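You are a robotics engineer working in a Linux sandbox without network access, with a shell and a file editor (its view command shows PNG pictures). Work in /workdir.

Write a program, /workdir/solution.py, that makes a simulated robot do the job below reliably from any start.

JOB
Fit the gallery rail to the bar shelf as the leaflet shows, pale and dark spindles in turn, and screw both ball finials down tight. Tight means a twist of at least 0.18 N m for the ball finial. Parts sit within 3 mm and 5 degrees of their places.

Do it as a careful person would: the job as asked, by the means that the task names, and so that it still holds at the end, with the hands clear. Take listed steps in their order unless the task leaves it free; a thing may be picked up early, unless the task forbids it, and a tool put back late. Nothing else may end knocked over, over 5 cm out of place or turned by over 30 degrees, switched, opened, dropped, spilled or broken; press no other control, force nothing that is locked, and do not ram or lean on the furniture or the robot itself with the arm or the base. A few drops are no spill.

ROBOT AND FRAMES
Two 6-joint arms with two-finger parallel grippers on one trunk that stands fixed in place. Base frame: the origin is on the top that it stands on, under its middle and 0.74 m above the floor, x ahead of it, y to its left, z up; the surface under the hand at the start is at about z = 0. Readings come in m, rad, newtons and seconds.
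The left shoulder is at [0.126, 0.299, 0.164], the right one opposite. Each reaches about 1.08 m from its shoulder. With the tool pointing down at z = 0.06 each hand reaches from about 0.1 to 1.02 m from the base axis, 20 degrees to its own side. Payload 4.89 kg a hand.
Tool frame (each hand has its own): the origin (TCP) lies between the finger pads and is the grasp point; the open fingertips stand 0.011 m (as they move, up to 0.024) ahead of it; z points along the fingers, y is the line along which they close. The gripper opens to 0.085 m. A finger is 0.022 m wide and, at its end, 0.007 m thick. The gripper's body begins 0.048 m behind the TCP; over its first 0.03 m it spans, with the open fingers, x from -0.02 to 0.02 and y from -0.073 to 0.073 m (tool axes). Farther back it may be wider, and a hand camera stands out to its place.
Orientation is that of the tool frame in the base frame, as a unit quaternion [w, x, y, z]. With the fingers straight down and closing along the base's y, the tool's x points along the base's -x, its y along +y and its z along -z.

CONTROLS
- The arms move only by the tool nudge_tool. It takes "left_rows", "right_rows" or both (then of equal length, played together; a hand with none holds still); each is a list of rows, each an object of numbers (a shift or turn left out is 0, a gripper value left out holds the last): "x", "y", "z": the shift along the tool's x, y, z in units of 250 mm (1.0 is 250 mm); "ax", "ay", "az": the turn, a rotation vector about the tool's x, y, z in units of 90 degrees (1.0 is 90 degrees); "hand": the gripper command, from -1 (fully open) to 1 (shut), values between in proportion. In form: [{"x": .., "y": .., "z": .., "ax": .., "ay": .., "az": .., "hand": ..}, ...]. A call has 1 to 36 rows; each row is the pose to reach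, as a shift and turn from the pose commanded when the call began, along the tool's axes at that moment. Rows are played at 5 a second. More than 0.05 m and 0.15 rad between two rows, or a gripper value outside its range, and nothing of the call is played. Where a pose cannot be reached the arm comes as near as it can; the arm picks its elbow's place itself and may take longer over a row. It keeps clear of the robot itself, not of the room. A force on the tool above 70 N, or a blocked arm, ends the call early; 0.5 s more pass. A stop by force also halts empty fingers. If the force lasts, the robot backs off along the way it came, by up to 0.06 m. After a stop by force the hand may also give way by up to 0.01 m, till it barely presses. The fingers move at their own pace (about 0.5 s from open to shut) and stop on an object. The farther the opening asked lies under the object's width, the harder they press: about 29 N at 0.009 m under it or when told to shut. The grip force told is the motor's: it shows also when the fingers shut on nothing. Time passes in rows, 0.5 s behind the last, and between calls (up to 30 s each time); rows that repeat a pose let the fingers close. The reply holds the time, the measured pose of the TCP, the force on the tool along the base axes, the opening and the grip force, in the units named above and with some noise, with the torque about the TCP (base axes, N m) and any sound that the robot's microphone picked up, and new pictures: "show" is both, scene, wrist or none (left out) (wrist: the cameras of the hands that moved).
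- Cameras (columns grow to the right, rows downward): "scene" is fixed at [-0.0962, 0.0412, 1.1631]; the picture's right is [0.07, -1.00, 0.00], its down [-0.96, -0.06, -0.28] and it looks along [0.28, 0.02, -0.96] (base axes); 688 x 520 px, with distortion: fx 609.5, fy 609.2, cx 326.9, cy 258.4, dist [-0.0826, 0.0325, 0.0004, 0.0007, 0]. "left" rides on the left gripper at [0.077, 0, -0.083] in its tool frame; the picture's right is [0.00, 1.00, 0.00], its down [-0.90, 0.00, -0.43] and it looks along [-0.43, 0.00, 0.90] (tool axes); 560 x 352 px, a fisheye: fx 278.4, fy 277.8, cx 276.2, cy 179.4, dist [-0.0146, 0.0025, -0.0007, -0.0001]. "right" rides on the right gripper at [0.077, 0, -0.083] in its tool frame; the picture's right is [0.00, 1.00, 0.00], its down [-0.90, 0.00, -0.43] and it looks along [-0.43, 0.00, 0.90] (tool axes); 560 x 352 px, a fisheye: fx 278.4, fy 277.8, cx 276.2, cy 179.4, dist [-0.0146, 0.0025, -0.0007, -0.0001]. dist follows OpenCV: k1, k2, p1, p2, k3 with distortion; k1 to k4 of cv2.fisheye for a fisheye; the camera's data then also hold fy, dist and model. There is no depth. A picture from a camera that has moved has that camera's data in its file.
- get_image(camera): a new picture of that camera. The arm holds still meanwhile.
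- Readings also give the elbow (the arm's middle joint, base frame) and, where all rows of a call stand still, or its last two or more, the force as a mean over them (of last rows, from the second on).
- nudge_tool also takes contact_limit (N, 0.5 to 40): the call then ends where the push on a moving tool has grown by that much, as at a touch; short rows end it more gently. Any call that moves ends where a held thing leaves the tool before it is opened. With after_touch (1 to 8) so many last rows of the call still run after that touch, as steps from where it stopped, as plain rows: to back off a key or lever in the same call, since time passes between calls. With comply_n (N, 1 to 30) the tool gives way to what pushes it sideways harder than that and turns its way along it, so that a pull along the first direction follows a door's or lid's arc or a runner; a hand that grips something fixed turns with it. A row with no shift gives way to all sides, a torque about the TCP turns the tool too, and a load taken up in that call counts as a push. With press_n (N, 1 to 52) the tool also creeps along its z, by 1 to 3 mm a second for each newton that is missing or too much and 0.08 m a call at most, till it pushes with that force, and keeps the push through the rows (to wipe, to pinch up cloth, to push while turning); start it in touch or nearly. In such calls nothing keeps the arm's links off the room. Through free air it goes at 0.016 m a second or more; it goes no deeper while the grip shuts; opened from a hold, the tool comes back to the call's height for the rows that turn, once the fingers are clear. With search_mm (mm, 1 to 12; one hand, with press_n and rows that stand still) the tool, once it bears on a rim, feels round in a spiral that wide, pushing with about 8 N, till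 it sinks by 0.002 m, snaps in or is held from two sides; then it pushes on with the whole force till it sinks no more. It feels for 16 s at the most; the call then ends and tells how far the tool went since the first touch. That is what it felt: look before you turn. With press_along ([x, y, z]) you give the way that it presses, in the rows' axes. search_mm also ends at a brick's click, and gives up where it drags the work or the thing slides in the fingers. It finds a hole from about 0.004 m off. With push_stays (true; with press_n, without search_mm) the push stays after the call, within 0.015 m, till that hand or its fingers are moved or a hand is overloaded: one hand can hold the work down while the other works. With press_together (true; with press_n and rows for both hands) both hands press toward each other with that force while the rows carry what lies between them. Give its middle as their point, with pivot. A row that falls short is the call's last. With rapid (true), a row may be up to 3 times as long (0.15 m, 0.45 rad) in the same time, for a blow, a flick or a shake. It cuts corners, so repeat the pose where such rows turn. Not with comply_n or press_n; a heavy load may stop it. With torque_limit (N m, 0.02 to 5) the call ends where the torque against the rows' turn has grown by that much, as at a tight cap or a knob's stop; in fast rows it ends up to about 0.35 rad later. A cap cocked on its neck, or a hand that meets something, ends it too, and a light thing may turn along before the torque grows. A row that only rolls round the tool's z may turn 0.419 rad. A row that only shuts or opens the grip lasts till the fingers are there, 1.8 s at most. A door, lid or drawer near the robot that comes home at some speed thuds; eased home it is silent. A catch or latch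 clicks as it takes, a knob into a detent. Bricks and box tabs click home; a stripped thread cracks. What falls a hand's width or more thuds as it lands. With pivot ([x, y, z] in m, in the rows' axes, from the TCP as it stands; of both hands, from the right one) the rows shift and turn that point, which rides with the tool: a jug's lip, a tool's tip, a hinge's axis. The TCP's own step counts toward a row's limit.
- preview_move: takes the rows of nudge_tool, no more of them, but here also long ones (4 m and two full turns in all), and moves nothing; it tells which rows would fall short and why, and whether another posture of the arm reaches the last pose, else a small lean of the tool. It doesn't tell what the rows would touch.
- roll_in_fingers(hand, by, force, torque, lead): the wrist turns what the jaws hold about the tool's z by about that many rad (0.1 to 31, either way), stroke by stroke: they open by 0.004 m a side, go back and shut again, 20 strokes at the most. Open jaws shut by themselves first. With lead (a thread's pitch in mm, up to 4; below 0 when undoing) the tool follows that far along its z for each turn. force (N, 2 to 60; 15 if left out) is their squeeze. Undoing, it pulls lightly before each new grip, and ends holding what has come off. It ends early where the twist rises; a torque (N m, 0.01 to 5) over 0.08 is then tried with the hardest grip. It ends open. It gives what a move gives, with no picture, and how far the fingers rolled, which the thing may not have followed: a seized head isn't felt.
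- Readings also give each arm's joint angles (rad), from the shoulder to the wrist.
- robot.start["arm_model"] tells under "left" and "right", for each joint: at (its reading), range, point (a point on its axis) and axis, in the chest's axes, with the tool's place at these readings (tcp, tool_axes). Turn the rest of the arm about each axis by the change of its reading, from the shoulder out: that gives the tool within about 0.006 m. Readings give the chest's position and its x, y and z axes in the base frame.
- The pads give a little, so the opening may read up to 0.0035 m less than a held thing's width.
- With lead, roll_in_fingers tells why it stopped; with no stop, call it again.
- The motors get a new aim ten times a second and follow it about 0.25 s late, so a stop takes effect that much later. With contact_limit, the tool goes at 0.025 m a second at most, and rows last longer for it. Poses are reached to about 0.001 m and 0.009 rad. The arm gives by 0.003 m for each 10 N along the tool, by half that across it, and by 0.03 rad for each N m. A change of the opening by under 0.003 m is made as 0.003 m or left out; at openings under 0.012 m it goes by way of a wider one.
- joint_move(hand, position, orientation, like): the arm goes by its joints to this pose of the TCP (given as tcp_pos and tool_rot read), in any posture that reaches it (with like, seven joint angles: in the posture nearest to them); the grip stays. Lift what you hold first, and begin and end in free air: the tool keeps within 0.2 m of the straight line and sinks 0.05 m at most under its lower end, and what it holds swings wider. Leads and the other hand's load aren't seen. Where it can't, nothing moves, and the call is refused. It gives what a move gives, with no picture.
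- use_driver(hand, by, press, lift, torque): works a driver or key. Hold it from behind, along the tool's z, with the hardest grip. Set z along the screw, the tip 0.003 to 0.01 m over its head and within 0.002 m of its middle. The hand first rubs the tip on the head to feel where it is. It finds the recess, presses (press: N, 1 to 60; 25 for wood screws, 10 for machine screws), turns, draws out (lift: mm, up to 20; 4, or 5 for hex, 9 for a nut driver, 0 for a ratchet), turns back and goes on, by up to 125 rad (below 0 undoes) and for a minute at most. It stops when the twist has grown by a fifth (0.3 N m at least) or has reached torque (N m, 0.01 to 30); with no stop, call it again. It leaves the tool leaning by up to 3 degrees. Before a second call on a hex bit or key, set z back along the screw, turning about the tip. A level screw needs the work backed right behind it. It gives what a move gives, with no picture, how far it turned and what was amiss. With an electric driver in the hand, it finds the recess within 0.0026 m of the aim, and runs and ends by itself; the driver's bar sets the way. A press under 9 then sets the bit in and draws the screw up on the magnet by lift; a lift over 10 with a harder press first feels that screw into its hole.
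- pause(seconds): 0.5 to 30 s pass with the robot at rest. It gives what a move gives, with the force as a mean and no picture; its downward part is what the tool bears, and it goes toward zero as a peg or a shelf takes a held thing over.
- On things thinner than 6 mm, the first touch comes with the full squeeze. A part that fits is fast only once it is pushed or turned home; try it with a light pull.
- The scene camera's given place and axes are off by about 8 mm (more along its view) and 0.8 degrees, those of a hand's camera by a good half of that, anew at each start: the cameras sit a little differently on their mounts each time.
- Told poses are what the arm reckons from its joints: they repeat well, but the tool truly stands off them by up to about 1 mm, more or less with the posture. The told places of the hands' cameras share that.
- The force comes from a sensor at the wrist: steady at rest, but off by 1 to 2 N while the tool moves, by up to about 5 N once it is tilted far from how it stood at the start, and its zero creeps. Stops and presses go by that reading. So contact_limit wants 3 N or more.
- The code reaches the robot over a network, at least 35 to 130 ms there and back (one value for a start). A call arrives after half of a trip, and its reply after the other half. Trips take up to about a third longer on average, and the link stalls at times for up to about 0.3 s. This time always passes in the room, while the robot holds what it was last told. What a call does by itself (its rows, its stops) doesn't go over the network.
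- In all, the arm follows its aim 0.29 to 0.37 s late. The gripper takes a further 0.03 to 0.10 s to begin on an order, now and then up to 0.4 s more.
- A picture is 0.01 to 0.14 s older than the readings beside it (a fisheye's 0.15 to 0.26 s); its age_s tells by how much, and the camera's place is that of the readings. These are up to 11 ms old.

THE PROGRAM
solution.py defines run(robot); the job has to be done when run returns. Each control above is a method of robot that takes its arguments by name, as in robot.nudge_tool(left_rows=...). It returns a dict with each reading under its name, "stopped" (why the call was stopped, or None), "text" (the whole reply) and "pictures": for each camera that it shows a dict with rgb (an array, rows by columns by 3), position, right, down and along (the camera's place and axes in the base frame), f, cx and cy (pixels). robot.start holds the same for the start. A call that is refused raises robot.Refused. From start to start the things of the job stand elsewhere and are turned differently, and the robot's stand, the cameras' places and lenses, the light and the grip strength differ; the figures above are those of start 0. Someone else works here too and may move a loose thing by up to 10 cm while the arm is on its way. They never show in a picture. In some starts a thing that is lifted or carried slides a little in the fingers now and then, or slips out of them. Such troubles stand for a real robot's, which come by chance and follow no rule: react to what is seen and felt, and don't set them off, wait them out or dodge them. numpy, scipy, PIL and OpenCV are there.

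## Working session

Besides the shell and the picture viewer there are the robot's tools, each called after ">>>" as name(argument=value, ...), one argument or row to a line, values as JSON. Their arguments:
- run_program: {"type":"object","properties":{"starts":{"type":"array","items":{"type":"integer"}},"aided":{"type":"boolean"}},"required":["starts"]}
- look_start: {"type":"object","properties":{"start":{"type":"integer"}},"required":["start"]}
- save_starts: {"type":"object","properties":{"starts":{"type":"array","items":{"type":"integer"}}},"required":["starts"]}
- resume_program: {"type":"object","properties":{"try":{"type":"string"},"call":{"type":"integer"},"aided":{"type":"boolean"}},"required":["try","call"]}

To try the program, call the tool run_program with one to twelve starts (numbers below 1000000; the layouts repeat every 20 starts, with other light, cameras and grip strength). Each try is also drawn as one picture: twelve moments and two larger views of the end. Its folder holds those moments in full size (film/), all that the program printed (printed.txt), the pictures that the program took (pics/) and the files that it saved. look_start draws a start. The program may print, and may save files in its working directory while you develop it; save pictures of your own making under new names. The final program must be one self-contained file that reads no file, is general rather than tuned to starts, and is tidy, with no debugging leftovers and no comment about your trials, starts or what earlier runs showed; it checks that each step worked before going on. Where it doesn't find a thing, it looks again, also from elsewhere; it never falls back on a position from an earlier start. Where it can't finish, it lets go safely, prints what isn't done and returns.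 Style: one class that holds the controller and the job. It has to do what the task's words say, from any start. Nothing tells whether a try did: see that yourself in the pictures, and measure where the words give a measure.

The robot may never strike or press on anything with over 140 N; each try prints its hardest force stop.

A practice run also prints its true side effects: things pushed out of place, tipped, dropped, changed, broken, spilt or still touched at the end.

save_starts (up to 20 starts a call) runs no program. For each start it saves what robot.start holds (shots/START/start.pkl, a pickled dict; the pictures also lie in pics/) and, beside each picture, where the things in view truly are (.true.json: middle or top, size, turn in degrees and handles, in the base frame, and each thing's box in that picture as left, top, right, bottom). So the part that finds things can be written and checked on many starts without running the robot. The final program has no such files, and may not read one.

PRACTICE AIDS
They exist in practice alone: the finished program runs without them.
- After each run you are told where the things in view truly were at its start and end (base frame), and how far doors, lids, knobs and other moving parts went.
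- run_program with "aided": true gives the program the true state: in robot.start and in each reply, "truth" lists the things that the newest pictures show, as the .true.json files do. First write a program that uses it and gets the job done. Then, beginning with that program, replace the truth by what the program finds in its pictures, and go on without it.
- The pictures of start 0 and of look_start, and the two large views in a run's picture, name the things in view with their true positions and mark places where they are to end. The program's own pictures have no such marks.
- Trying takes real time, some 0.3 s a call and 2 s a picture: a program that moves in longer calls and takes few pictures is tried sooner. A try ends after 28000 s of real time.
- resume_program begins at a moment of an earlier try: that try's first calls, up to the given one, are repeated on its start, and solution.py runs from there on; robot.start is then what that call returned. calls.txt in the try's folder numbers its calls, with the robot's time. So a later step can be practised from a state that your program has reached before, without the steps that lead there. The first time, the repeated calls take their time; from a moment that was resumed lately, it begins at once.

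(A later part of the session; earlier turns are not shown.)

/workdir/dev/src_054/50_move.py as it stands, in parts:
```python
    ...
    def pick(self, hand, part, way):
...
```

>>> run_program(
  starts=[901,902,905,908,910,912,913,915,925,928,933,937],
)

```text
start 901: the program ran to its end; ended at 1497 s after 443 calls; force stops 0; side effects: none; picture: runs/057_start901/film.png
truly, at the start (base frame, m): bar shelf middle [0.221, 0.035, 0.06], turned -91.0 degrees; pale spindle middle [0.24, 0.44, 0.053], turned -90.0 degrees; dark spindle middle [0.3, 0.44, 0.053], turned -90.0 degrees; pale spindle middle [0.24, 0.39, 0.053], turned -90.0 degrees; dark spindle middle [0.3, 0.39, 0.053], turned -90.0 degrees; pale spindle middle [0.24, 0.34, 0.053], turned -90.0 degrees; dark spindle middle [0.3, 0.34, 0.053], turned -90.0 degrees; pale spindle middle [0.24, 0.29, 0.053], turned -90.0 degrees; end post middle [0.326, -0.253, 0.039], turned 171.0 degrees; end post middle [0.223, -0.191, 0.039], turned -77.0 degrees; hand rail middle [0.426, 0.419, 0.015], turned 81.0 degrees; ball finial middle [0.276, -0.198, 0.022], turned -133.0 degrees; ball finial middle [0.266, -0.366, 0.013], turned -108.0 degrees; rail rest middle [0.394, 0.368, 0.007], turned -88.0 degrees; gallery rail leaflet middle [0.566, -0.35, 0.133], turned -89.0 degrees; spindle block middle [0.27, 0.365, 0.011], turned -90.0 degrees
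truly, at the end (base frame, m): bar shelf middle [0.218, 0.035, 0.06], turned -91.0 degrees; pale spindle middle [0.167, 0.162, 0.066], turned -103.0 degrees; dark spindle middle [0.166, 0.12, 0.066], turned -90.0 degrees; pale spindle middle [0.165, 0.078, 0.066], turned 0.0 degrees; dark spindle middle [0.162, -0.048, 0.066], turned 150.0 degrees; pale spindle middle [0.16, -0.09, 0.066], turned 30.0 degrees; end post middle [0.168, 0.203, 0.064], turned 174.0 degrees; hand rail middle [0.164, 0.036, 0.101], turned -91.0 degrees; ball finial middle [0.159, -0.132, 0.125], turned -110.0 degrees; ball finial middle [0.168, 0.204, 0.125], turned 15.0 degrees
A ball finial is down and tight at 0.27 N m.
A ball finial is down and tight at 0.27 N m.

start 902: the program ran to its end; ended at 1613 s after 470 calls; force stops 0; side effects: none; picture: runs/057_start902/film.png
truly, at the start (base frame, m): bar shelf middle [0.182, 0.046, 0.06], turned -93.0 degrees; pale spindle middle [0.209, 0.453, 0.053], turned -93.0 degrees; dark spindle middle [0.269, 0.449, 0.053], turned -93.0 degrees; pale spindle middle [0.206, 0.403, 0.053], turned -93.0 degrees; dark spindle middle [0.266, 0.399, 0.053], turned -93.0 degrees; pale spindle middle [0.203, 0.353, 0.053], turned -93.0 degrees; dark spindle middle [0.263, 0.349, 0.053], turned -93.0 degrees; pale spindle middle [0.2, 0.303, 0.053], turned -93.0 degrees; end post middle [0.317, -0.32, 0.011], turned -98.0 degrees; end post middle [0.147, -0.319, 0.03], turned -116.0 degrees; hand rail middle [0.354, 0.383, 0.021], turned -90.0 degrees; ball finial middle [0.147, -0.173, 0.013], turned 118.0 degrees; ball finial middle [0.243, -0.174, 0.017], turned 107.0 degrees; rail rest middle [0.354, 0.383,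 0.007], turned -90.0 degrees; gallery rail leaflet middle [0.508, -0.335, 0.133], turned -94.0 degrees; spindle block middle [0.235, 0.376, 0.011], turned -93.0 degrees
truly, at the end (base frame, m): bar shelf middle [0.181, 0.047, 0.06], turned -93.0 degrees; pale spindle middle [0.132, 0.175, 0.066], turned -94.0 degrees; dark spindle middle [0.126, 0.05, 0.066], turned 41.0 degrees; pale spindle middle [0.128, 0.091, 0.066], turned -5.0 degrees; dark spindle middle [0.13, 0.133, 0.066], turned -12.0 degrees; pale spindle middle [0.124, 0.007, 0.066], turned -4.0 degrees; dark spindle middle [0.122, -0.034, 0.066], turned 161.0 degrees; pale spindle middle [0.119, -0.076, 0.066], turned 26.0 degrees; end post middle [0.135, 0.218, 0.064], turned -109.0 degrees; end post middle [0.118, -0.118, 0.064], turned -105.0 degrees; hand rail middle [0.125, 0.049, 0.101], turned -93.0 degrees; ball finial middle [0.134, 0.217, 0.125], turned -137.0 degrees; ball finial middle [0.117, -0.118, 0.125], turned 93.0 degrees
Setback with the dark spindle: the spindle has slid to the tips of the fingers.
A ball finial is down and tight at 0.27 N m.
A ball finial is down and tight at 0.27 N m.

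start 905: the program ran to its end; ended at 1705 s after 497 calls; force stops 0; side effects: none; picture: runs/057_start905/film.png
truly, at the start (base frame, m): bar shelf middle [0.188, 0.096, 0.06], turned -92.0 degrees; pale spindle middle [0.208, 0.503, 0.053], turned -95.0 degrees; dark spindle middle [0.268, 0.498, 0.053], turned -95.0 degrees; pale spindle middle [0.204, 0.453, 0.053], turned -95.0 degrees; dark spindle middle [0.263, 0.448, 0.053], turned -95.0 degrees; pale spindle middle [0.199, 0.403, 0.053], turned -95.0 degrees; dark spindle middle [0.259, 0.398, 0.053], turned -95.0 degrees; pale spindle middle [0.195, 0.353, 0.053], turned -95.0 degrees; end post middle [0.307, -0.118, 0.011], turned -24.0 degrees; end post middle [0.245, -0.322, 0.013], turned -169.0 degrees; hand rail middle [0.371, 0.475, 0.021], turned 79.0 degrees; ball finial middle [0.166, -0.168, 0.022], turned -67.0 degrees; ball finial middle [0.152, -0.288, 0.015], turned -114.0 degrees; gallery rail leaflet middle [0.508, -0.274, 0.133], turned -93.0 degrees; rail rest middle [0.348, 0.388, 0.007], turned -91.0 degrees; spindle block middle [0.231, 0.425, 0.011], turned -95.0 degrees
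truly, at the end (base frame, m): bar shelf middle [0.186, 0.097, 0.06], turned -92.0 degrees; pale spindle middle [0.136, 0.225, 0.066], turned -83.0 degrees; end post middle [0.124, -0.068, 0.064], turned -23.0 degrees; end post middle [0.137, 0.267, 0.064], turned 163.0 degrees; hand rail middle [0.131, 0.099, 0.101], turned -92.0 degrees; ball finial middle [0.125, -0.069, 0.125], turned -24.0 degrees; ball finial middle [0.138, 0.267, 0.125], turned -158.0 degrees
A ball finial is down and tight at 0.27 N m.
A ball finial is down and tight at 0.27 N m.

start 908: the program ran to its end; ended at 1565 s after 449 calls; force stops 0; side effects: none; picture: runs/057_start908/film.png
truly, at the start (base frame, m): bar shelf middle [0.215, 0.044, 0.06], turned -103.0 degrees; pale spindle middle [0.24, 0.44, 0.053], turned -90.0 degrees; dark spindle middle [0.3, 0.44, 0.053], turned -90.0 degrees; pale spindle middle [0.24, 0.39, 0.053], turned -90.0 degrees; dark spindle middle [0.3, 0.39, 0.053], turned -90.0 degrees; pale spindle middle [0.24, 0.34, 0.053], turned -90.0 degrees; dark spindle middle [0.3, 0.34, 0.053], turned -90.0 degrees; pale spindle middle [0.24, 0.29, 0.053], turned -90.0 degrees; end post middle [0.232, -0.381, 0.011], turned 1.0 degrees; end post middle [0.32, -0.311, 0.039], turned 83.0 degrees; hand rail middle [0.389, 0.405, 0.021], turned -89.0 degrees; ball finial middle [0.24, -0.225, 0.026], turned -90.0 degrees; ball finial middle [0.367, -0.18, 0.013], turned 78.0 degrees; gallery rail leaflet middle [0.566, -0.291, 0.133], turned -93.0 degrees; rail rest middle [0.389, 0.405, 0.007], turned -89.0 degrees; spindle block middle [0.27, 0.365, 0.011], turned -90.0 degrees
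truly, at the end (base frame, m): bar shelf middle [0.213, 0.046, 0.06], turned -104.0 degrees; end post middle [0.199, 0.222, 0.064], turned 40.0 degrees; hand rail middle [0.159, 0.058, 0.101], turned 76.0 degrees; ball finial middle [0.12, -0.105, 0.125], turned -55.0 degrees; ball finial middle [0.198, 0.222, 0.125], turned -64.0 degrees
A ball finial is down and tight at 0.22 N m.
A ball finial is down and tight at 0.27 N m.

start 910: the program ran to its end; ended at 1440 s after 434 calls; force stops 0; side effects: none; picture: runs/057_start910/film.png
truly, at the start (base frame, m): bar shelf middle [0.18, 0.083, 0.06], turned -94.0 degrees; pale spindle middle [0.208, 0.492, 0.053], turned -91.0 degrees; dark spindle middle [0.268, 0.491, 0.053], turned -91.0 degrees; pale spindle middle [0.207, 0.442, 0.053], turned -91.0 degrees; dark spindle middle [0.267, 0.441, 0.053], turned -91.0 degrees; pale spindle middle [0.206, 0.392, 0.053], turned -91.0 degrees; dark spindle middle [0.266, 0.391, 0.053], turned -91.0 degrees; pale spindle middle [0.205, 0.342, 0.053], turned -91.0 degrees; end post middle [0.248, -0.196, 0.039], turned 0.0 degrees; end post middle [0.269, -0.277, 0.039], turned 56.0 degrees; hand rail middle [0.36, 0.338, 0.021], turned -100.0 degrees; ball finial middle [0.168, -0.267, 0.022], turned -71.0 degrees; ball finial middle [0.3, -0.198, 0.013], turned -14.0 degrees; gallery rail leaflet middle [0.522, -0.286, 0.133], turned -91.0 degrees; rail rest middle [0.36, 0.338, 0.007], turned -100.0 degrees; spindle block middle [0.237, 0.416, 0.011], turned -91.0 degrees
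truly, at the end (base frame, m): bar shelf middle [0.177, 0.085, 0.06], turned -95.0 degrees; pale spindle middle [0.112, -0.036, 0.066], turned 28.0 degrees; end post middle [0.109, -0.078, 0.064], turned 32.0 degrees; hand rail middle [0.123, 0.09, 0.101], turned -95.0 degrees; ball finial middle [0.109, -0.078, 0.125], turned -149.0 degrees; ball finial middle [0.136, 0.257, 0.125], turned 178.0 degrees
Setback with the ball finial: the ball finial was not where it had been.
A ball finial is down and tight at 0.27 N m.
A ball finial is down and tight at 0.27 N m.

start 912: the program ran to its end; ended at 1925 s after 606 calls; force stops 0; side effects: none; picture: runs/057_start912/film.png
truly, at the start (base frame, m): bar shelf middle [0.208, 0.044, 0.06], turned -89.0 degrees; pale spindle middle [0.249, 0.462, 0.053], turned -90.0 degrees; dark spindle middle [0.309, 0.462, 0.053], turned -90.0 degrees; pale spindle middle [0.249, 0.412, 0.053], turned -90.0 degrees; dark spindle middle [0.309, 0.412, 0.053], turned -90.0 degrees; pale spindle middle [0.249, 0.362, 0.053], turned -90.0 degrees; dark spindle middle [0.309, 0.362, 0.053], turned -90.0 degrees; pale spindle middle [0.249, 0.312, 0.053], turned -90.0 degrees; end post middle [0.214, -0.246, 0.039], turned 21.0 degrees; end post middle [0.342, -0.24, 0.03], turned 159.0 degrees; hand rail middle [0.432, 0.436, 0.021], turned -103.0 degrees; ball finial middle [0.184, -0.192, 0.013], turned 171.0 degrees; ball finial middle [0.214, -0.341, 0.015], turned -131.0 degrees; gallery rail leaflet middle [0.561, -0.247, 0.133], turned -92.0 degrees; rail rest middle [0.407, 0.363, 0.007], turned -95.0 degrees; spindle block middle [0.279, 0.387, 0.011], turned -90.0 degrees
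truly, at the end (base frame, m): bar shelf middle [0.206, 0.044, 0.06], turned -89.0 degrees; pale spindle middle [0.149, 0.169, 0.066], turned -103.0 degrees; dark spindle middle [0.15, 0.127, 0.066], turned -90.0 degrees; pale spindle middle [0.15, 0.085, 0.066], turned 0.0 degrees; dark spindle middle [0.151, 0.043, 0.066], turned -105.0 degrees; pale spindle middle [0.151, 0.001, 0.066], turned 0.0 degrees; dark spindle middle [0.152, -0.041, 0.066], turned 120.0 degrees; pale spindle middle [0.152, -0.083, 0.066], turned 16.0 degrees; end post middle [0.152, -0.125, 0.064], turned -53.0 degrees; end post middle [0.149, 0.212, 0.064], turned 40.0 degrees; hand rail middle [0.15, 0.042, 0.101], turned 91.0 degrees; ball finial middle [0.153, -0.125, 0.125], turned -27.0 degrees; ball finial middle [0.149, 0.211, 0.125], turned 70.0 degrees
Setback with the ball finial: the fingers stopped 5 mm short of the ball finial.
A ball finial is down and tight at 0.27 N m.
Setback with the ball finial: the left arm was stopped on its way: stopped in row 20 (left hand): the held thing left the tool; the commanded pose is now the measured one.
Setback with the ball finial: the right arm was stopped on its way: stopped in row 8 (right hand): the held thing left the tool; the commanded pose is now the measured one.
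A ball finial is down and tight at 0.27 N m.

start 913: the program ran to its end; ended at 1521 s after 441 calls; force stops 0; side effects: none; picture: runs/057_start913/film.png
truly, at the start (base frame, m): bar shelf middle [0.227, 0.041, 0.06], turned -92.0 degrees; pale spindle middle [0.24, 0.44, 0.053], turned -90.0 degrees; dark spindle middle [0.3, 0.44, 0.053], turned -90.0 degrees; pale spindle middle [0.24, 0.39, 0.053], turned -90.0 degrees; dark spindle middle [0.3, 0.39, 0.053], turned -90.0 degrees; pale spindle middle [0.24, 0.34, 0.053], turned -90.0 degrees; dark spindle middle [0.3, 0.34, 0.053], turned -90.0 degrees; pale spindle middle [0.24, 0.29, 0.053], turned -90.0 degrees; end post middle [0.307, -0.191, 0.039], turned 45.0 degrees; end post middle [0.313, -0.234, 0.039], turned 96.0 degrees; hand rail middle [0.427, 0.374, 0.021], turned -106.0 degrees; ball finial middle [0.253, -0.233, 0.022], turned 104.0 degrees; ball finial middle [0.279, -0.346, 0.013], turned -100.0 degrees; gallery rail leaflet middle [0.564, -0.256, 0.133], turned -92.0 degrees; rail rest middle [0.427, 0.374, 0.007], turned -106.0 degrees; spindle block middle [0.27, 0.365, 0.011], turned -90.0 degrees
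truly, at the end (base frame, m): bar shelf middle [0.224, 0.042, 0.06], turned -92.0 degrees; pale spindle middle [0.173, 0.17, 0.066], turned -90.0 degrees; dark spindle middle [0.172, 0.128, 0.066], turned -90.0 degrees; pale spindle middle [0.17, 0.086, 0.066], turned -15.0 degrees; dark spindle middle [0.169, 0.044, 0.066], turned -105.0 degrees; pale spindle middle [0.168, 0.002, 0.066], turned -135.0 degrees; dark spindle middle [0.166, -0.04, 0.066], turned 135.0 degrees; pale spindle middle [0.165, -0.082, 0.066], turned 15.0 degrees; end post middle [0.163, -0.124, 0.064], turned 72.0 degrees; end post middle [0.175, 0.211, 0.064], turned 96.0 degrees; hand rail middle [0.169, 0.044, 0.101], turned -92.0 degrees; ball finial middle [0.163, -0.124, 0.125], turned 67.0 degrees; ball finial middle [0.174, 0.212, 0.125], turned -40.0 degrees
A ball finial is down and tight at 0.27 N m.
A ball finial is down and tight at 0.27 N m.

start 915: the program ran to its end; ended at 1489 s after 418 calls; force stops 0; side effects: none; picture: runs/057_start915/film.png
truly, at the start (base frame, m): bar shelf middle [0.201, 0.037, 0.06], turned -83.0 degrees; pale spindle middle [0.203, 0.447, 0.053], turned -87.0 degrees; dark spindle middle [0.263, 0.45, 0.053], turned -87.0 degrees; pale spindle middle [0.206, 0.397, 0.053], turned -87.0 degrees; dark spindle middle [0.266, 0.4, 0.053], turned -87.0 degrees; pale spindle middle [0.208, 0.347, 0.053], turned -87.0 degrees; dark spindle middle [0.268, 0.35, 0.053], turned -87.0 degrees; pale spindle middle [0.211, 0.297, 0.053], turned -87.0 degrees; end post middle [0.254, -0.386, 0.013], turned -25.0 degrees; end post middle [0.113, -0.263, 0.011], turned -91.0 degrees; hand rail middle [0.354, 0.377, 0.021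], turned -96.0 degrees; ball finial middle [0.19, -0.225, 0.026], turned -90.0 degrees; ball finial middle [0.307, -0.233, 0.017], turned 0.0 degrees; rail rest middle [0.354, 0.377, 0.007], turned -96.0 degrees; spindle block middle [0.237, 0.374, 0.011], turned -87.0 degrees; gallery rail leaflet middle [0.494, -0.305, 0.133], turned -89.0 degrees
truly, at the end (base frame, m): bar shelf middle [0.198, 0.038, 0.06], turned -82.0 degrees; pale spindle middle [0.127, 0.156, 0.066], turned -87.0 degrees; dark spindle middle [0.133, 0.114, 0.066], turned -131.0 degrees; pale spindle middle [0.138, 0.072, 0.066], turned 3.0 degrees; dark spindle middle [0.144, 0.03, 0.066], turned -117.0 degrees; pale spindle middle [0.149, -0.011, 0.066], turned -12.0 degrees; dark spindle middle [0.154, -0.053, 0.066], turned -102.0 degrees; pale spindle middle [0.16, -0.095, 0.066], turned 18.0 degrees; end post middle [0.122, 0.197, 0.064], turned 31.0 degrees; end post middle [0.165, -0.136, 0.064], turned -133.0 degrees; hand rail middle [0.144, 0.03, 0.101], turned -82.0 degrees; ball finial middle [0.166, -0.136, 0.125], turned -132.0 degrees; ball finial middle [0.121, 0.197, 0.125], turned 67.0 degrees
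A ball finial is down and tight at 0.27 N m.
A ball finial is down and tight at 0.27 N m.

start 925: the program ran to its end; ended at 1754 s after 562 calls; force stops 0; side effects: none; picture: runs/057_start925/film.png
truly, at the start (base frame, m): bar shelf middle [0.188, 0.096, 0.06], turned -92.0 degrees; end post middle [0.307, -0.118, 0.011], turned -24.0 degrees; end post middle [0.245, -0.322, 0.013], turned -169.0 degrees; hand rail middle [0.371, 0.475, 0.021], turned 79.0 degrees; ball finial middle [0.166, -0.168, 0.022], turned -67.0 degrees; gallery rail leaflet middle [0.508, -0.274, 0.133], turned -93.0 degrees; rail rest middle [0.348, 0.388, 0.007], turned -91.0 degrees; yellow duster middle [0.305, -0.411, 0.022], its own corners [[0.299, -0.473, 0.001], [0.39, -0.486, 0.001], [0.304, -0.36, 0.042], [0.217, -0.341, 0.001]], 22% lying open
truly, at the end (base frame, m): bar shelf middle [0.185, 0.095, 0.06], turned -92.0 degrees; pale spindle middle [0.136, 0.223, 0.066], turned -85.0 degrees; dark spindle middle [0.134, 0.181, 0.066], turned 70.0 degrees; pale spindle middle [0.133, 0.139, 0.066], turned -19.0 degrees; dark spindle middle [0.131, 0.097, 0.066], turned -140.0 degrees; pale spindle middle [0.129, 0.055, 0.066], turned -6.0 degrees; dark spindle middle [0.127, 0.013, 0.066], turned 40.0 degrees; pale spindle middle [0.125, -0.029, 0.066], turned 9.0 degrees; end post middle [0.124, -0.071, 0.064], turned -10.0 degrees; end post middle [0.137, 0.265, 0.064], turned 92.0 degrees; hand rail middle [0.131, 0.097, 0.101], turned -92.0 degrees; ball finial middle [0.124, -0.071, 0.125], turned -170.0 degrees; ball finial middle [0.137, 0.265, 0.125], turned 58.0 degrees
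Setback with the end post: the right arm was stopped on its way: stopped in row 18 (right hand): the held thing left the tool; the commanded pose is now the measured one.
Setback with the ball finial: the left arm was stopped on its way: stopped in row 30 (left hand): the held thing left the tool; the commanded pose is now the measured one.
A ball finial is down and tight at 0.27 N m.
A ball finial is down and tight at 0.27 N m.

start 928: the program ran to its end; ended at 1704 s after 520 calls; force stops 0; side effects: none; picture: runs/057_start928/film.png
truly, at the start (base frame, m): bar shelf middle [0.215, 0.044, 0.06], turned -103.0 degrees; pale spindle middle [0.24, 0.44, 0.053], turned -90.0 degrees; dark spindle middle [0.3, 0.44, 0.053], turned -90.0 degrees; pale spindle middle [0.24, 0.39, 0.053], turned -90.0 degrees; dark spindle middle [0.3, 0.39, 0.053], turned -90.0 degrees; pale spindle middle [0.24, 0.34, 0.053], turned -90.0 degrees; dark spindle middle [0.3, 0.34, 0.053], turned -90.0 degrees; pale spindle middle [0.24, 0.29, 0.053], turned -90.0 degrees; end post middle [0.232, -0.381, 0.011], turned 1.0 degrees; end post middle [0.32, -0.311, 0.039], turned 83.0 degrees; hand rail middle [0.389, 0.405, 0.021], turned -89.0 degrees; ball finial middle [0.24, -0.225, 0.026], turned -90.0 degrees; ball finial middle [0.367, -0.18, 0.013], turned 78.0 degrees; rail rest middle [0.389, 0.405, 0.007], turned -89.0 degrees; gallery rail leaflet middle [0.566, -0.291, 0.133], turned -93.0 degrees; spindle block middle [0.27, 0.365, 0.011], turned -90.0 degrees
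truly, at the end (base frame, m): bar shelf middle [0.213, 0.047, 0.06], turned -104.0 degrees; pale spindle middle [0.188, 0.182, 0.066], turned 165.0 degrees; dark spindle middle [0.179, 0.141, 0.066], turned -90.0 degrees; pale spindle middle [0.169, 0.1, 0.066], turned -15.0 degrees; dark spindle middle [0.159, 0.059, 0.066], turned -76.0 degrees; pale spindle middle [0.15, 0.019, 0.066], turned -60.0 degrees; dark spindle middle [0.14, -0.022, 0.066], turned 135.0 degrees; pale spindle middle [0.13, -0.063, 0.066], turned 30.0 degrees; end post middle [0.198, 0.223, 0.064], turned 106.0 degrees; end post middle [0.12, -0.104, 0.064], turned 156.0 degrees; hand rail middle [0.159, 0.06, 0.101], turned 76.0 degrees; ball finial middle [0.12, -0.104, 0.125], turned -56.0 degrees; ball finial middle [0.198, 0.223, 0.125], turned 157.0 degrees
Setback with the end post: the fingers stopped 4 mm short of the end post.
Setback with the end post: the left arm was stopped on its way: stopped in row 36 (left hand): the held thing left the tool; the commanded pose is now the measured one.
A ball finial is down and tight at 0.27 N m.
A ball finial is down and tight at 0.27 N m.

start 933: the program ran to its end; ended at 1714 s after 463 calls; force stops 0; side effects: none; picture: runs/057_start933/film.png
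truly, at the start (base frame, m): bar shelf middle [0.227, 0.041, 0.06], turned -92.0 degrees; pale spindle middle [0.24, 0.44, 0.053], turned -90.0 degrees; dark spindle middle [0.3, 0.44, 0.053], turned -90.0 degrees; pale spindle middle [0.24, 0.39, 0.053], turned -90.0 degrees; dark spindle middle [0.3, 0.39, 0.053], turned -90.0 degrees; pale spindle middle [0.24, 0.34, 0.053], turned -90.0 degrees; dark spindle middle [0.3, 0.34, 0.053], turned -90.0 degrees; pale spindle middle [0.24, 0.29, 0.053], turned -90.0 degrees; end post middle [0.307, -0.191, 0.039], turned 45.0 degrees; end post middle [0.313, -0.234, 0.039], turned 96.0 degrees; hand rail middle [0.427, 0.374, 0.021], turned -106.0 degrees; ball finial middle [0.253, -0.233, 0.022], turned 104.0 degrees; ball finial middle [0.279, -0.346, 0.013], turned -100.0 degrees; gallery rail leaflet middle [0.564, -0.256, 0.133], turned -92.0 degrees; rail rest middle [0.427, 0.374, 0.007], turned -106.0 degrees; peg board middle [0.269, -0.255, 0.012], turned -90.0 degrees
truly, at the end (base frame, m): bar shelf middle [0.224, 0.039, 0.06], turned -92.0 degrees; pale spindle middle [0.174, 0.167, 0.066], turned -83.0 degrees; dark spindle middle [0.172, 0.124, 0.066], turned -91.0 degrees; pale spindle middle [0.171, 0.083, 0.066], turned 2.0 degrees; dark spindle middle [0.169, 0.041, 0.066], turned -105.0 degrees; pale spindle middle [0.168, -0.001, 0.066], turned 7.0 degrees; dark spindle middle [0.166, -0.043, 0.066], turned -76.0 degrees; pale spindle middle [0.165, -0.085, 0.066], turned 30.0 degrees; end post middle [0.163, -0.127, 0.064], turned 40.0 degrees; hand rail middle [0.17, 0.04, 0.101], turned -92.0 degrees; ball finial middle [0.175, 0.209, 0.125], turned 119.0 degrees; ball finial middle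 [0.163, -0.127, 0.125], turned 67.0 degrees
Setback with the ball finial: the fingers stopped 5 mm short of the ball finial.
A ball finial is down and tight at 0.22 N m.
A ball finial is down and tight at 0.27 N m.

start 937: the program ran to its end; ended at 1782 s after 514 calls; force stops 0; side effects: none; picture: runs/057_start937/film.png
truly, at the start (base frame, m): bar shelf middle [0.225, 0.047, 0.06], turned -89.0 degrees; pale spindle middle [0.24, 0.44, 0.053], turned -90.0 degrees; dark spindle middle [0.3, 0.44, 0.053], turned -90.0 degrees; pale spindle middle [0.24, 0.39, 0.053], turned -90.0 degrees; dark spindle middle [0.3, 0.39, 0.053], turned -90.0 degrees; pale spindle middle [0.24, 0.34, 0.053], turned -90.0 degrees; dark spindle middle [0.3, 0.34, 0.053], turned -90.0 degrees; pale spindle middle [0.24, 0.29, 0.053], turned -90.0 degrees; end post middle [0.327, -0.193, 0.039], turned 103.0 degrees; end post middle [0.367, -0.275, 0.011], turned -90.0 degrees; hand rail middle [0.435, 0.338, 0.02], turned -109.0 degrees; ball finial middle [0.24, -0.164, 0.016], turned 90.0 degrees; ball finial middle [0.274, -0.367, 0.013], turned -119.0 degrees; gallery rail leaflet middle [0.548, -0.309, 0.133], turned -88.0 degrees; rail rest middle [0.416, 0.319, 0.007], turned -95.0 degrees; spindle block middle [0.27, 0.365, 0.011], turned -90.0 degrees
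truly, at the end (base frame, m): bar shelf middle [0.223, 0.049, 0.06], turned -90.0 degrees; pale spindle middle [0.168, 0.175, 0.066], turned -90.0 degrees; dark spindle middle [0.168, 0.133, 0.066], turned -61.0 degrees; pale spindle middle [0.168, 0.091, 0.066], turned -16.0 degrees; dark spindle middle [0.168, 0.048, 0.066], turned -75.0 degrees; pale spindle middle [0.168, 0.007, 0.066], turned -150.0 degrees; dark spindle middle [0.169, -0.035, 0.066], turned 135.0 degrees; pale spindle middle [0.169, -0.077, 0.066], turned 15.0 degrees; end post middle [0.169, -0.12, 0.064], turned 147.0 degrees; end post middle [0.167, 0.216, 0.064], turned -105.0 degrees; hand rail middle [0.168, 0.049, 0.101], turned -90.0 degrees; ball finial middle [0.167, 0.216, 0.125], turned 130.0 degrees; ball finial middle [0.169, -0.12, 0.125], turned -125.0 degrees
Setback with the hand rail: the rail sits askew in the fingers.
A ball finial is down and tight at 0.27 N m.
A ball finial is down and tight at 0.27 N m.
```

```bash
cd /workdir
cat > dev/ends.py <<'EOF'
# for each run: the picture after each tightening
import sys,glob,cv2,numpy as np,os
rows=[]
for run in sys.argv[1:]:
    R=glob.glob('/workdir/runs/%s*'%run)[0]
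    calls=[l.split()[3] for l in open(R+'/calls.txt')]
    pics=sorted((f for f in glob.glob(R+'/pics/*.png') if '000_' not in f),key=lambda f:int(os.path.basename(f).split('_')[0]))
    k=0;rolled=False;pick=[]
    for c in calls:
        if c=='roll_in_fingers': rolled=True
        if c=='get_image':
            if rolled: pick.append(pics[k])
            rolled=False;k+=1
    for f in (pick[0],pick[-1]):
        im=cv2.resize(cv2.imread(f),None,fx=.7,fy=.7,interpolation=cv2.INTER_AREA); cv2.putText(im,run[-4:],(5,20),0,.7,(0,255,255),2); rows.append(im)
while len(rows)%4: rows.append(rows[0]*0)
cv2.imwrite('/workdir/v/a.png',np.vstack([np.hstack(rows[i:i+4]) for i in range(0,len(rows),4)]))
EOF
python dev/ends.py 057_start901 057_start905 057_start908 057_start910 057_start933 054_start906
```

```text
(no output)
```

View /workdir/v/a.png

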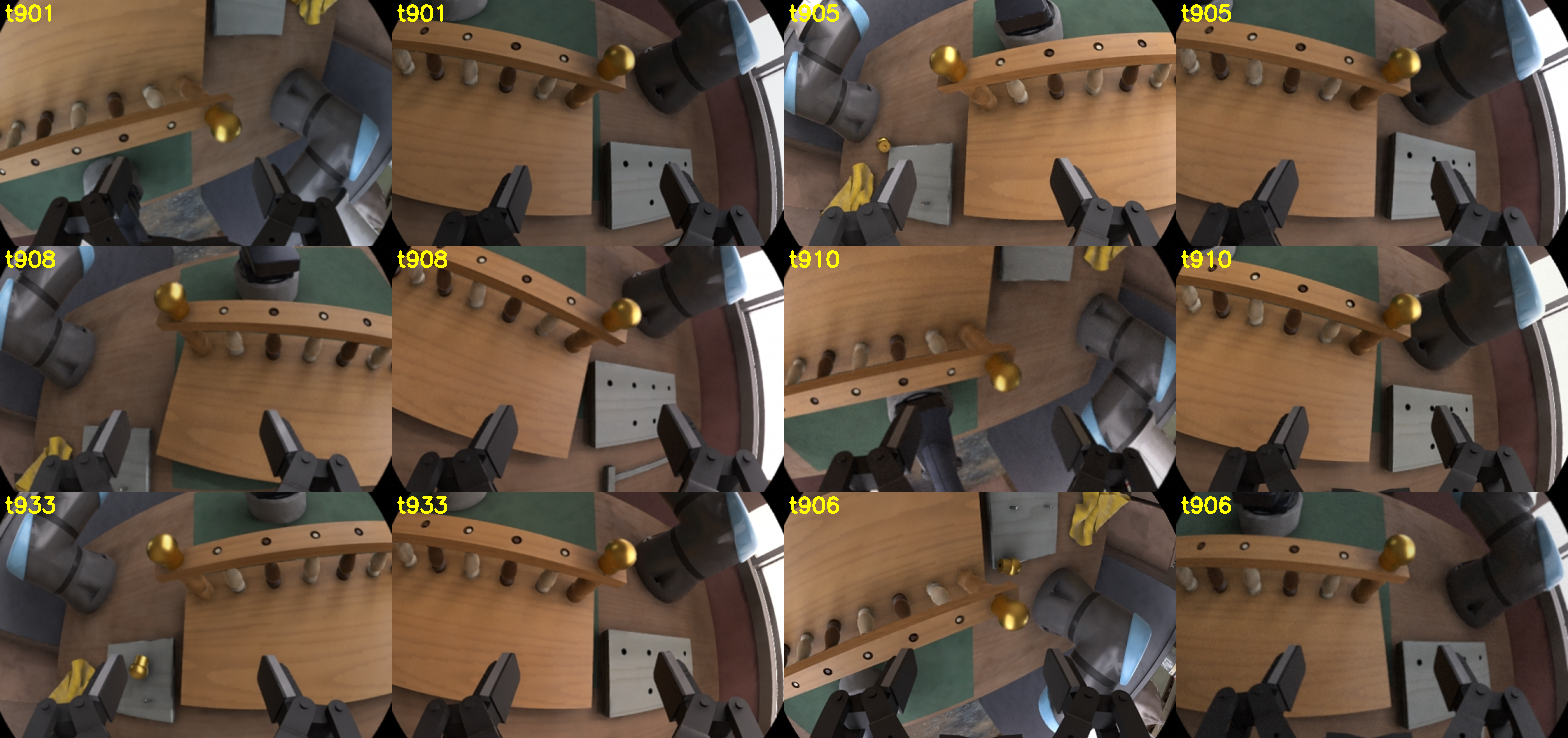

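```bash
cd /workdir && cmp solution.py runs/057_start901/solution.py && echo same; grep -n -i -E "truth|pickle|open\(|imwrite|self\.note|said\(|debug|trial|earlier|layout|practice|TODO|starts?\b [0-9]" solution.py; echo "--- prints"; grep -n "print(" solution.py; echo "--- classes"; grep -n "^class \|^def run" solution.py; tail -6 solution.py; echo "--- comments"; grep -n "^\s*#" solution.py | grep -v -- "-----" | cut -c1-150 | sed -n 18,70p
```

```text
same
1247:    def survey(self, hand, centre, radius, eyes, earlier=()):
1250:        views = [*earlier, *(view for eye in eyes for view in self.look(hand, centre, np.array(eye), [X, -X]))]
1322:    def look_near(self, hand, place, earlier=()):
1326:        self.survey(hand, (x, y), 0.18, eyes, earlier)
--- prints
1832:        print(f'A ball finial is down and tight at {twist} N m.')
1948:                print(f'Setback with the {seat.kind.name}: {trouble}.')
1956:            print(f'The hand stays over the bench: {setback}.')
1967:            print(f'Stopped: {setback}. Not done: {left}.')
--- classes
19:class Item(SimpleNamespace):
24:class Setback(Exception):
607:class GalleryRailFitter:
1971:def run(robot):
            print(f'Stopped: {setback}. Not done: {left}.')
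        self.withdraw()


def run(robot):
    GalleryRailFitter(robot).do_job()
--- comments
1117:            # Where a side of the shelf shows as a narrow strip, its lower edge would be taken for the upper one.
1126:            # The rail has some play, and may stand a little high at either end.
1257:            # Each part that is found makes those behind it easier to tell apart.
1287:        # A grey thing is as high as the level at which the pictures agree best on its outline.
1291:        # In shade the duster has the colour of brass. The fingers keep from above it too, lest they pinch up a fold.
1349:            # A seat in a narrow place may leave no way but one that cuts into the margins.
1370:        # Where room is short, the fingers open less, and take the part nearer their tips or at another place.
1569:        # A long part is pushed straight on its end or well on its side; otherwise the fingers would glance off.
1626:                # Where there is no room above, the fingers go back the way they came.
1717:            # A tenon that has dipped a little is on the hole's rim.
1818:            # Fingers that roll on after a stop, or beyond the thread's end, slip on the ball: their grip is weak.
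1826:        # One picture from high above tells little of a height.
1857:        # Room is made in two ways, by turns: what stands in the way is put aside, or the part is swept clear.
1858:        # Since neither may help, a poor move has its turn as well.
1927:        # The right end comes first: a finial on the left one is in the way of the left arm's shoulder.
```

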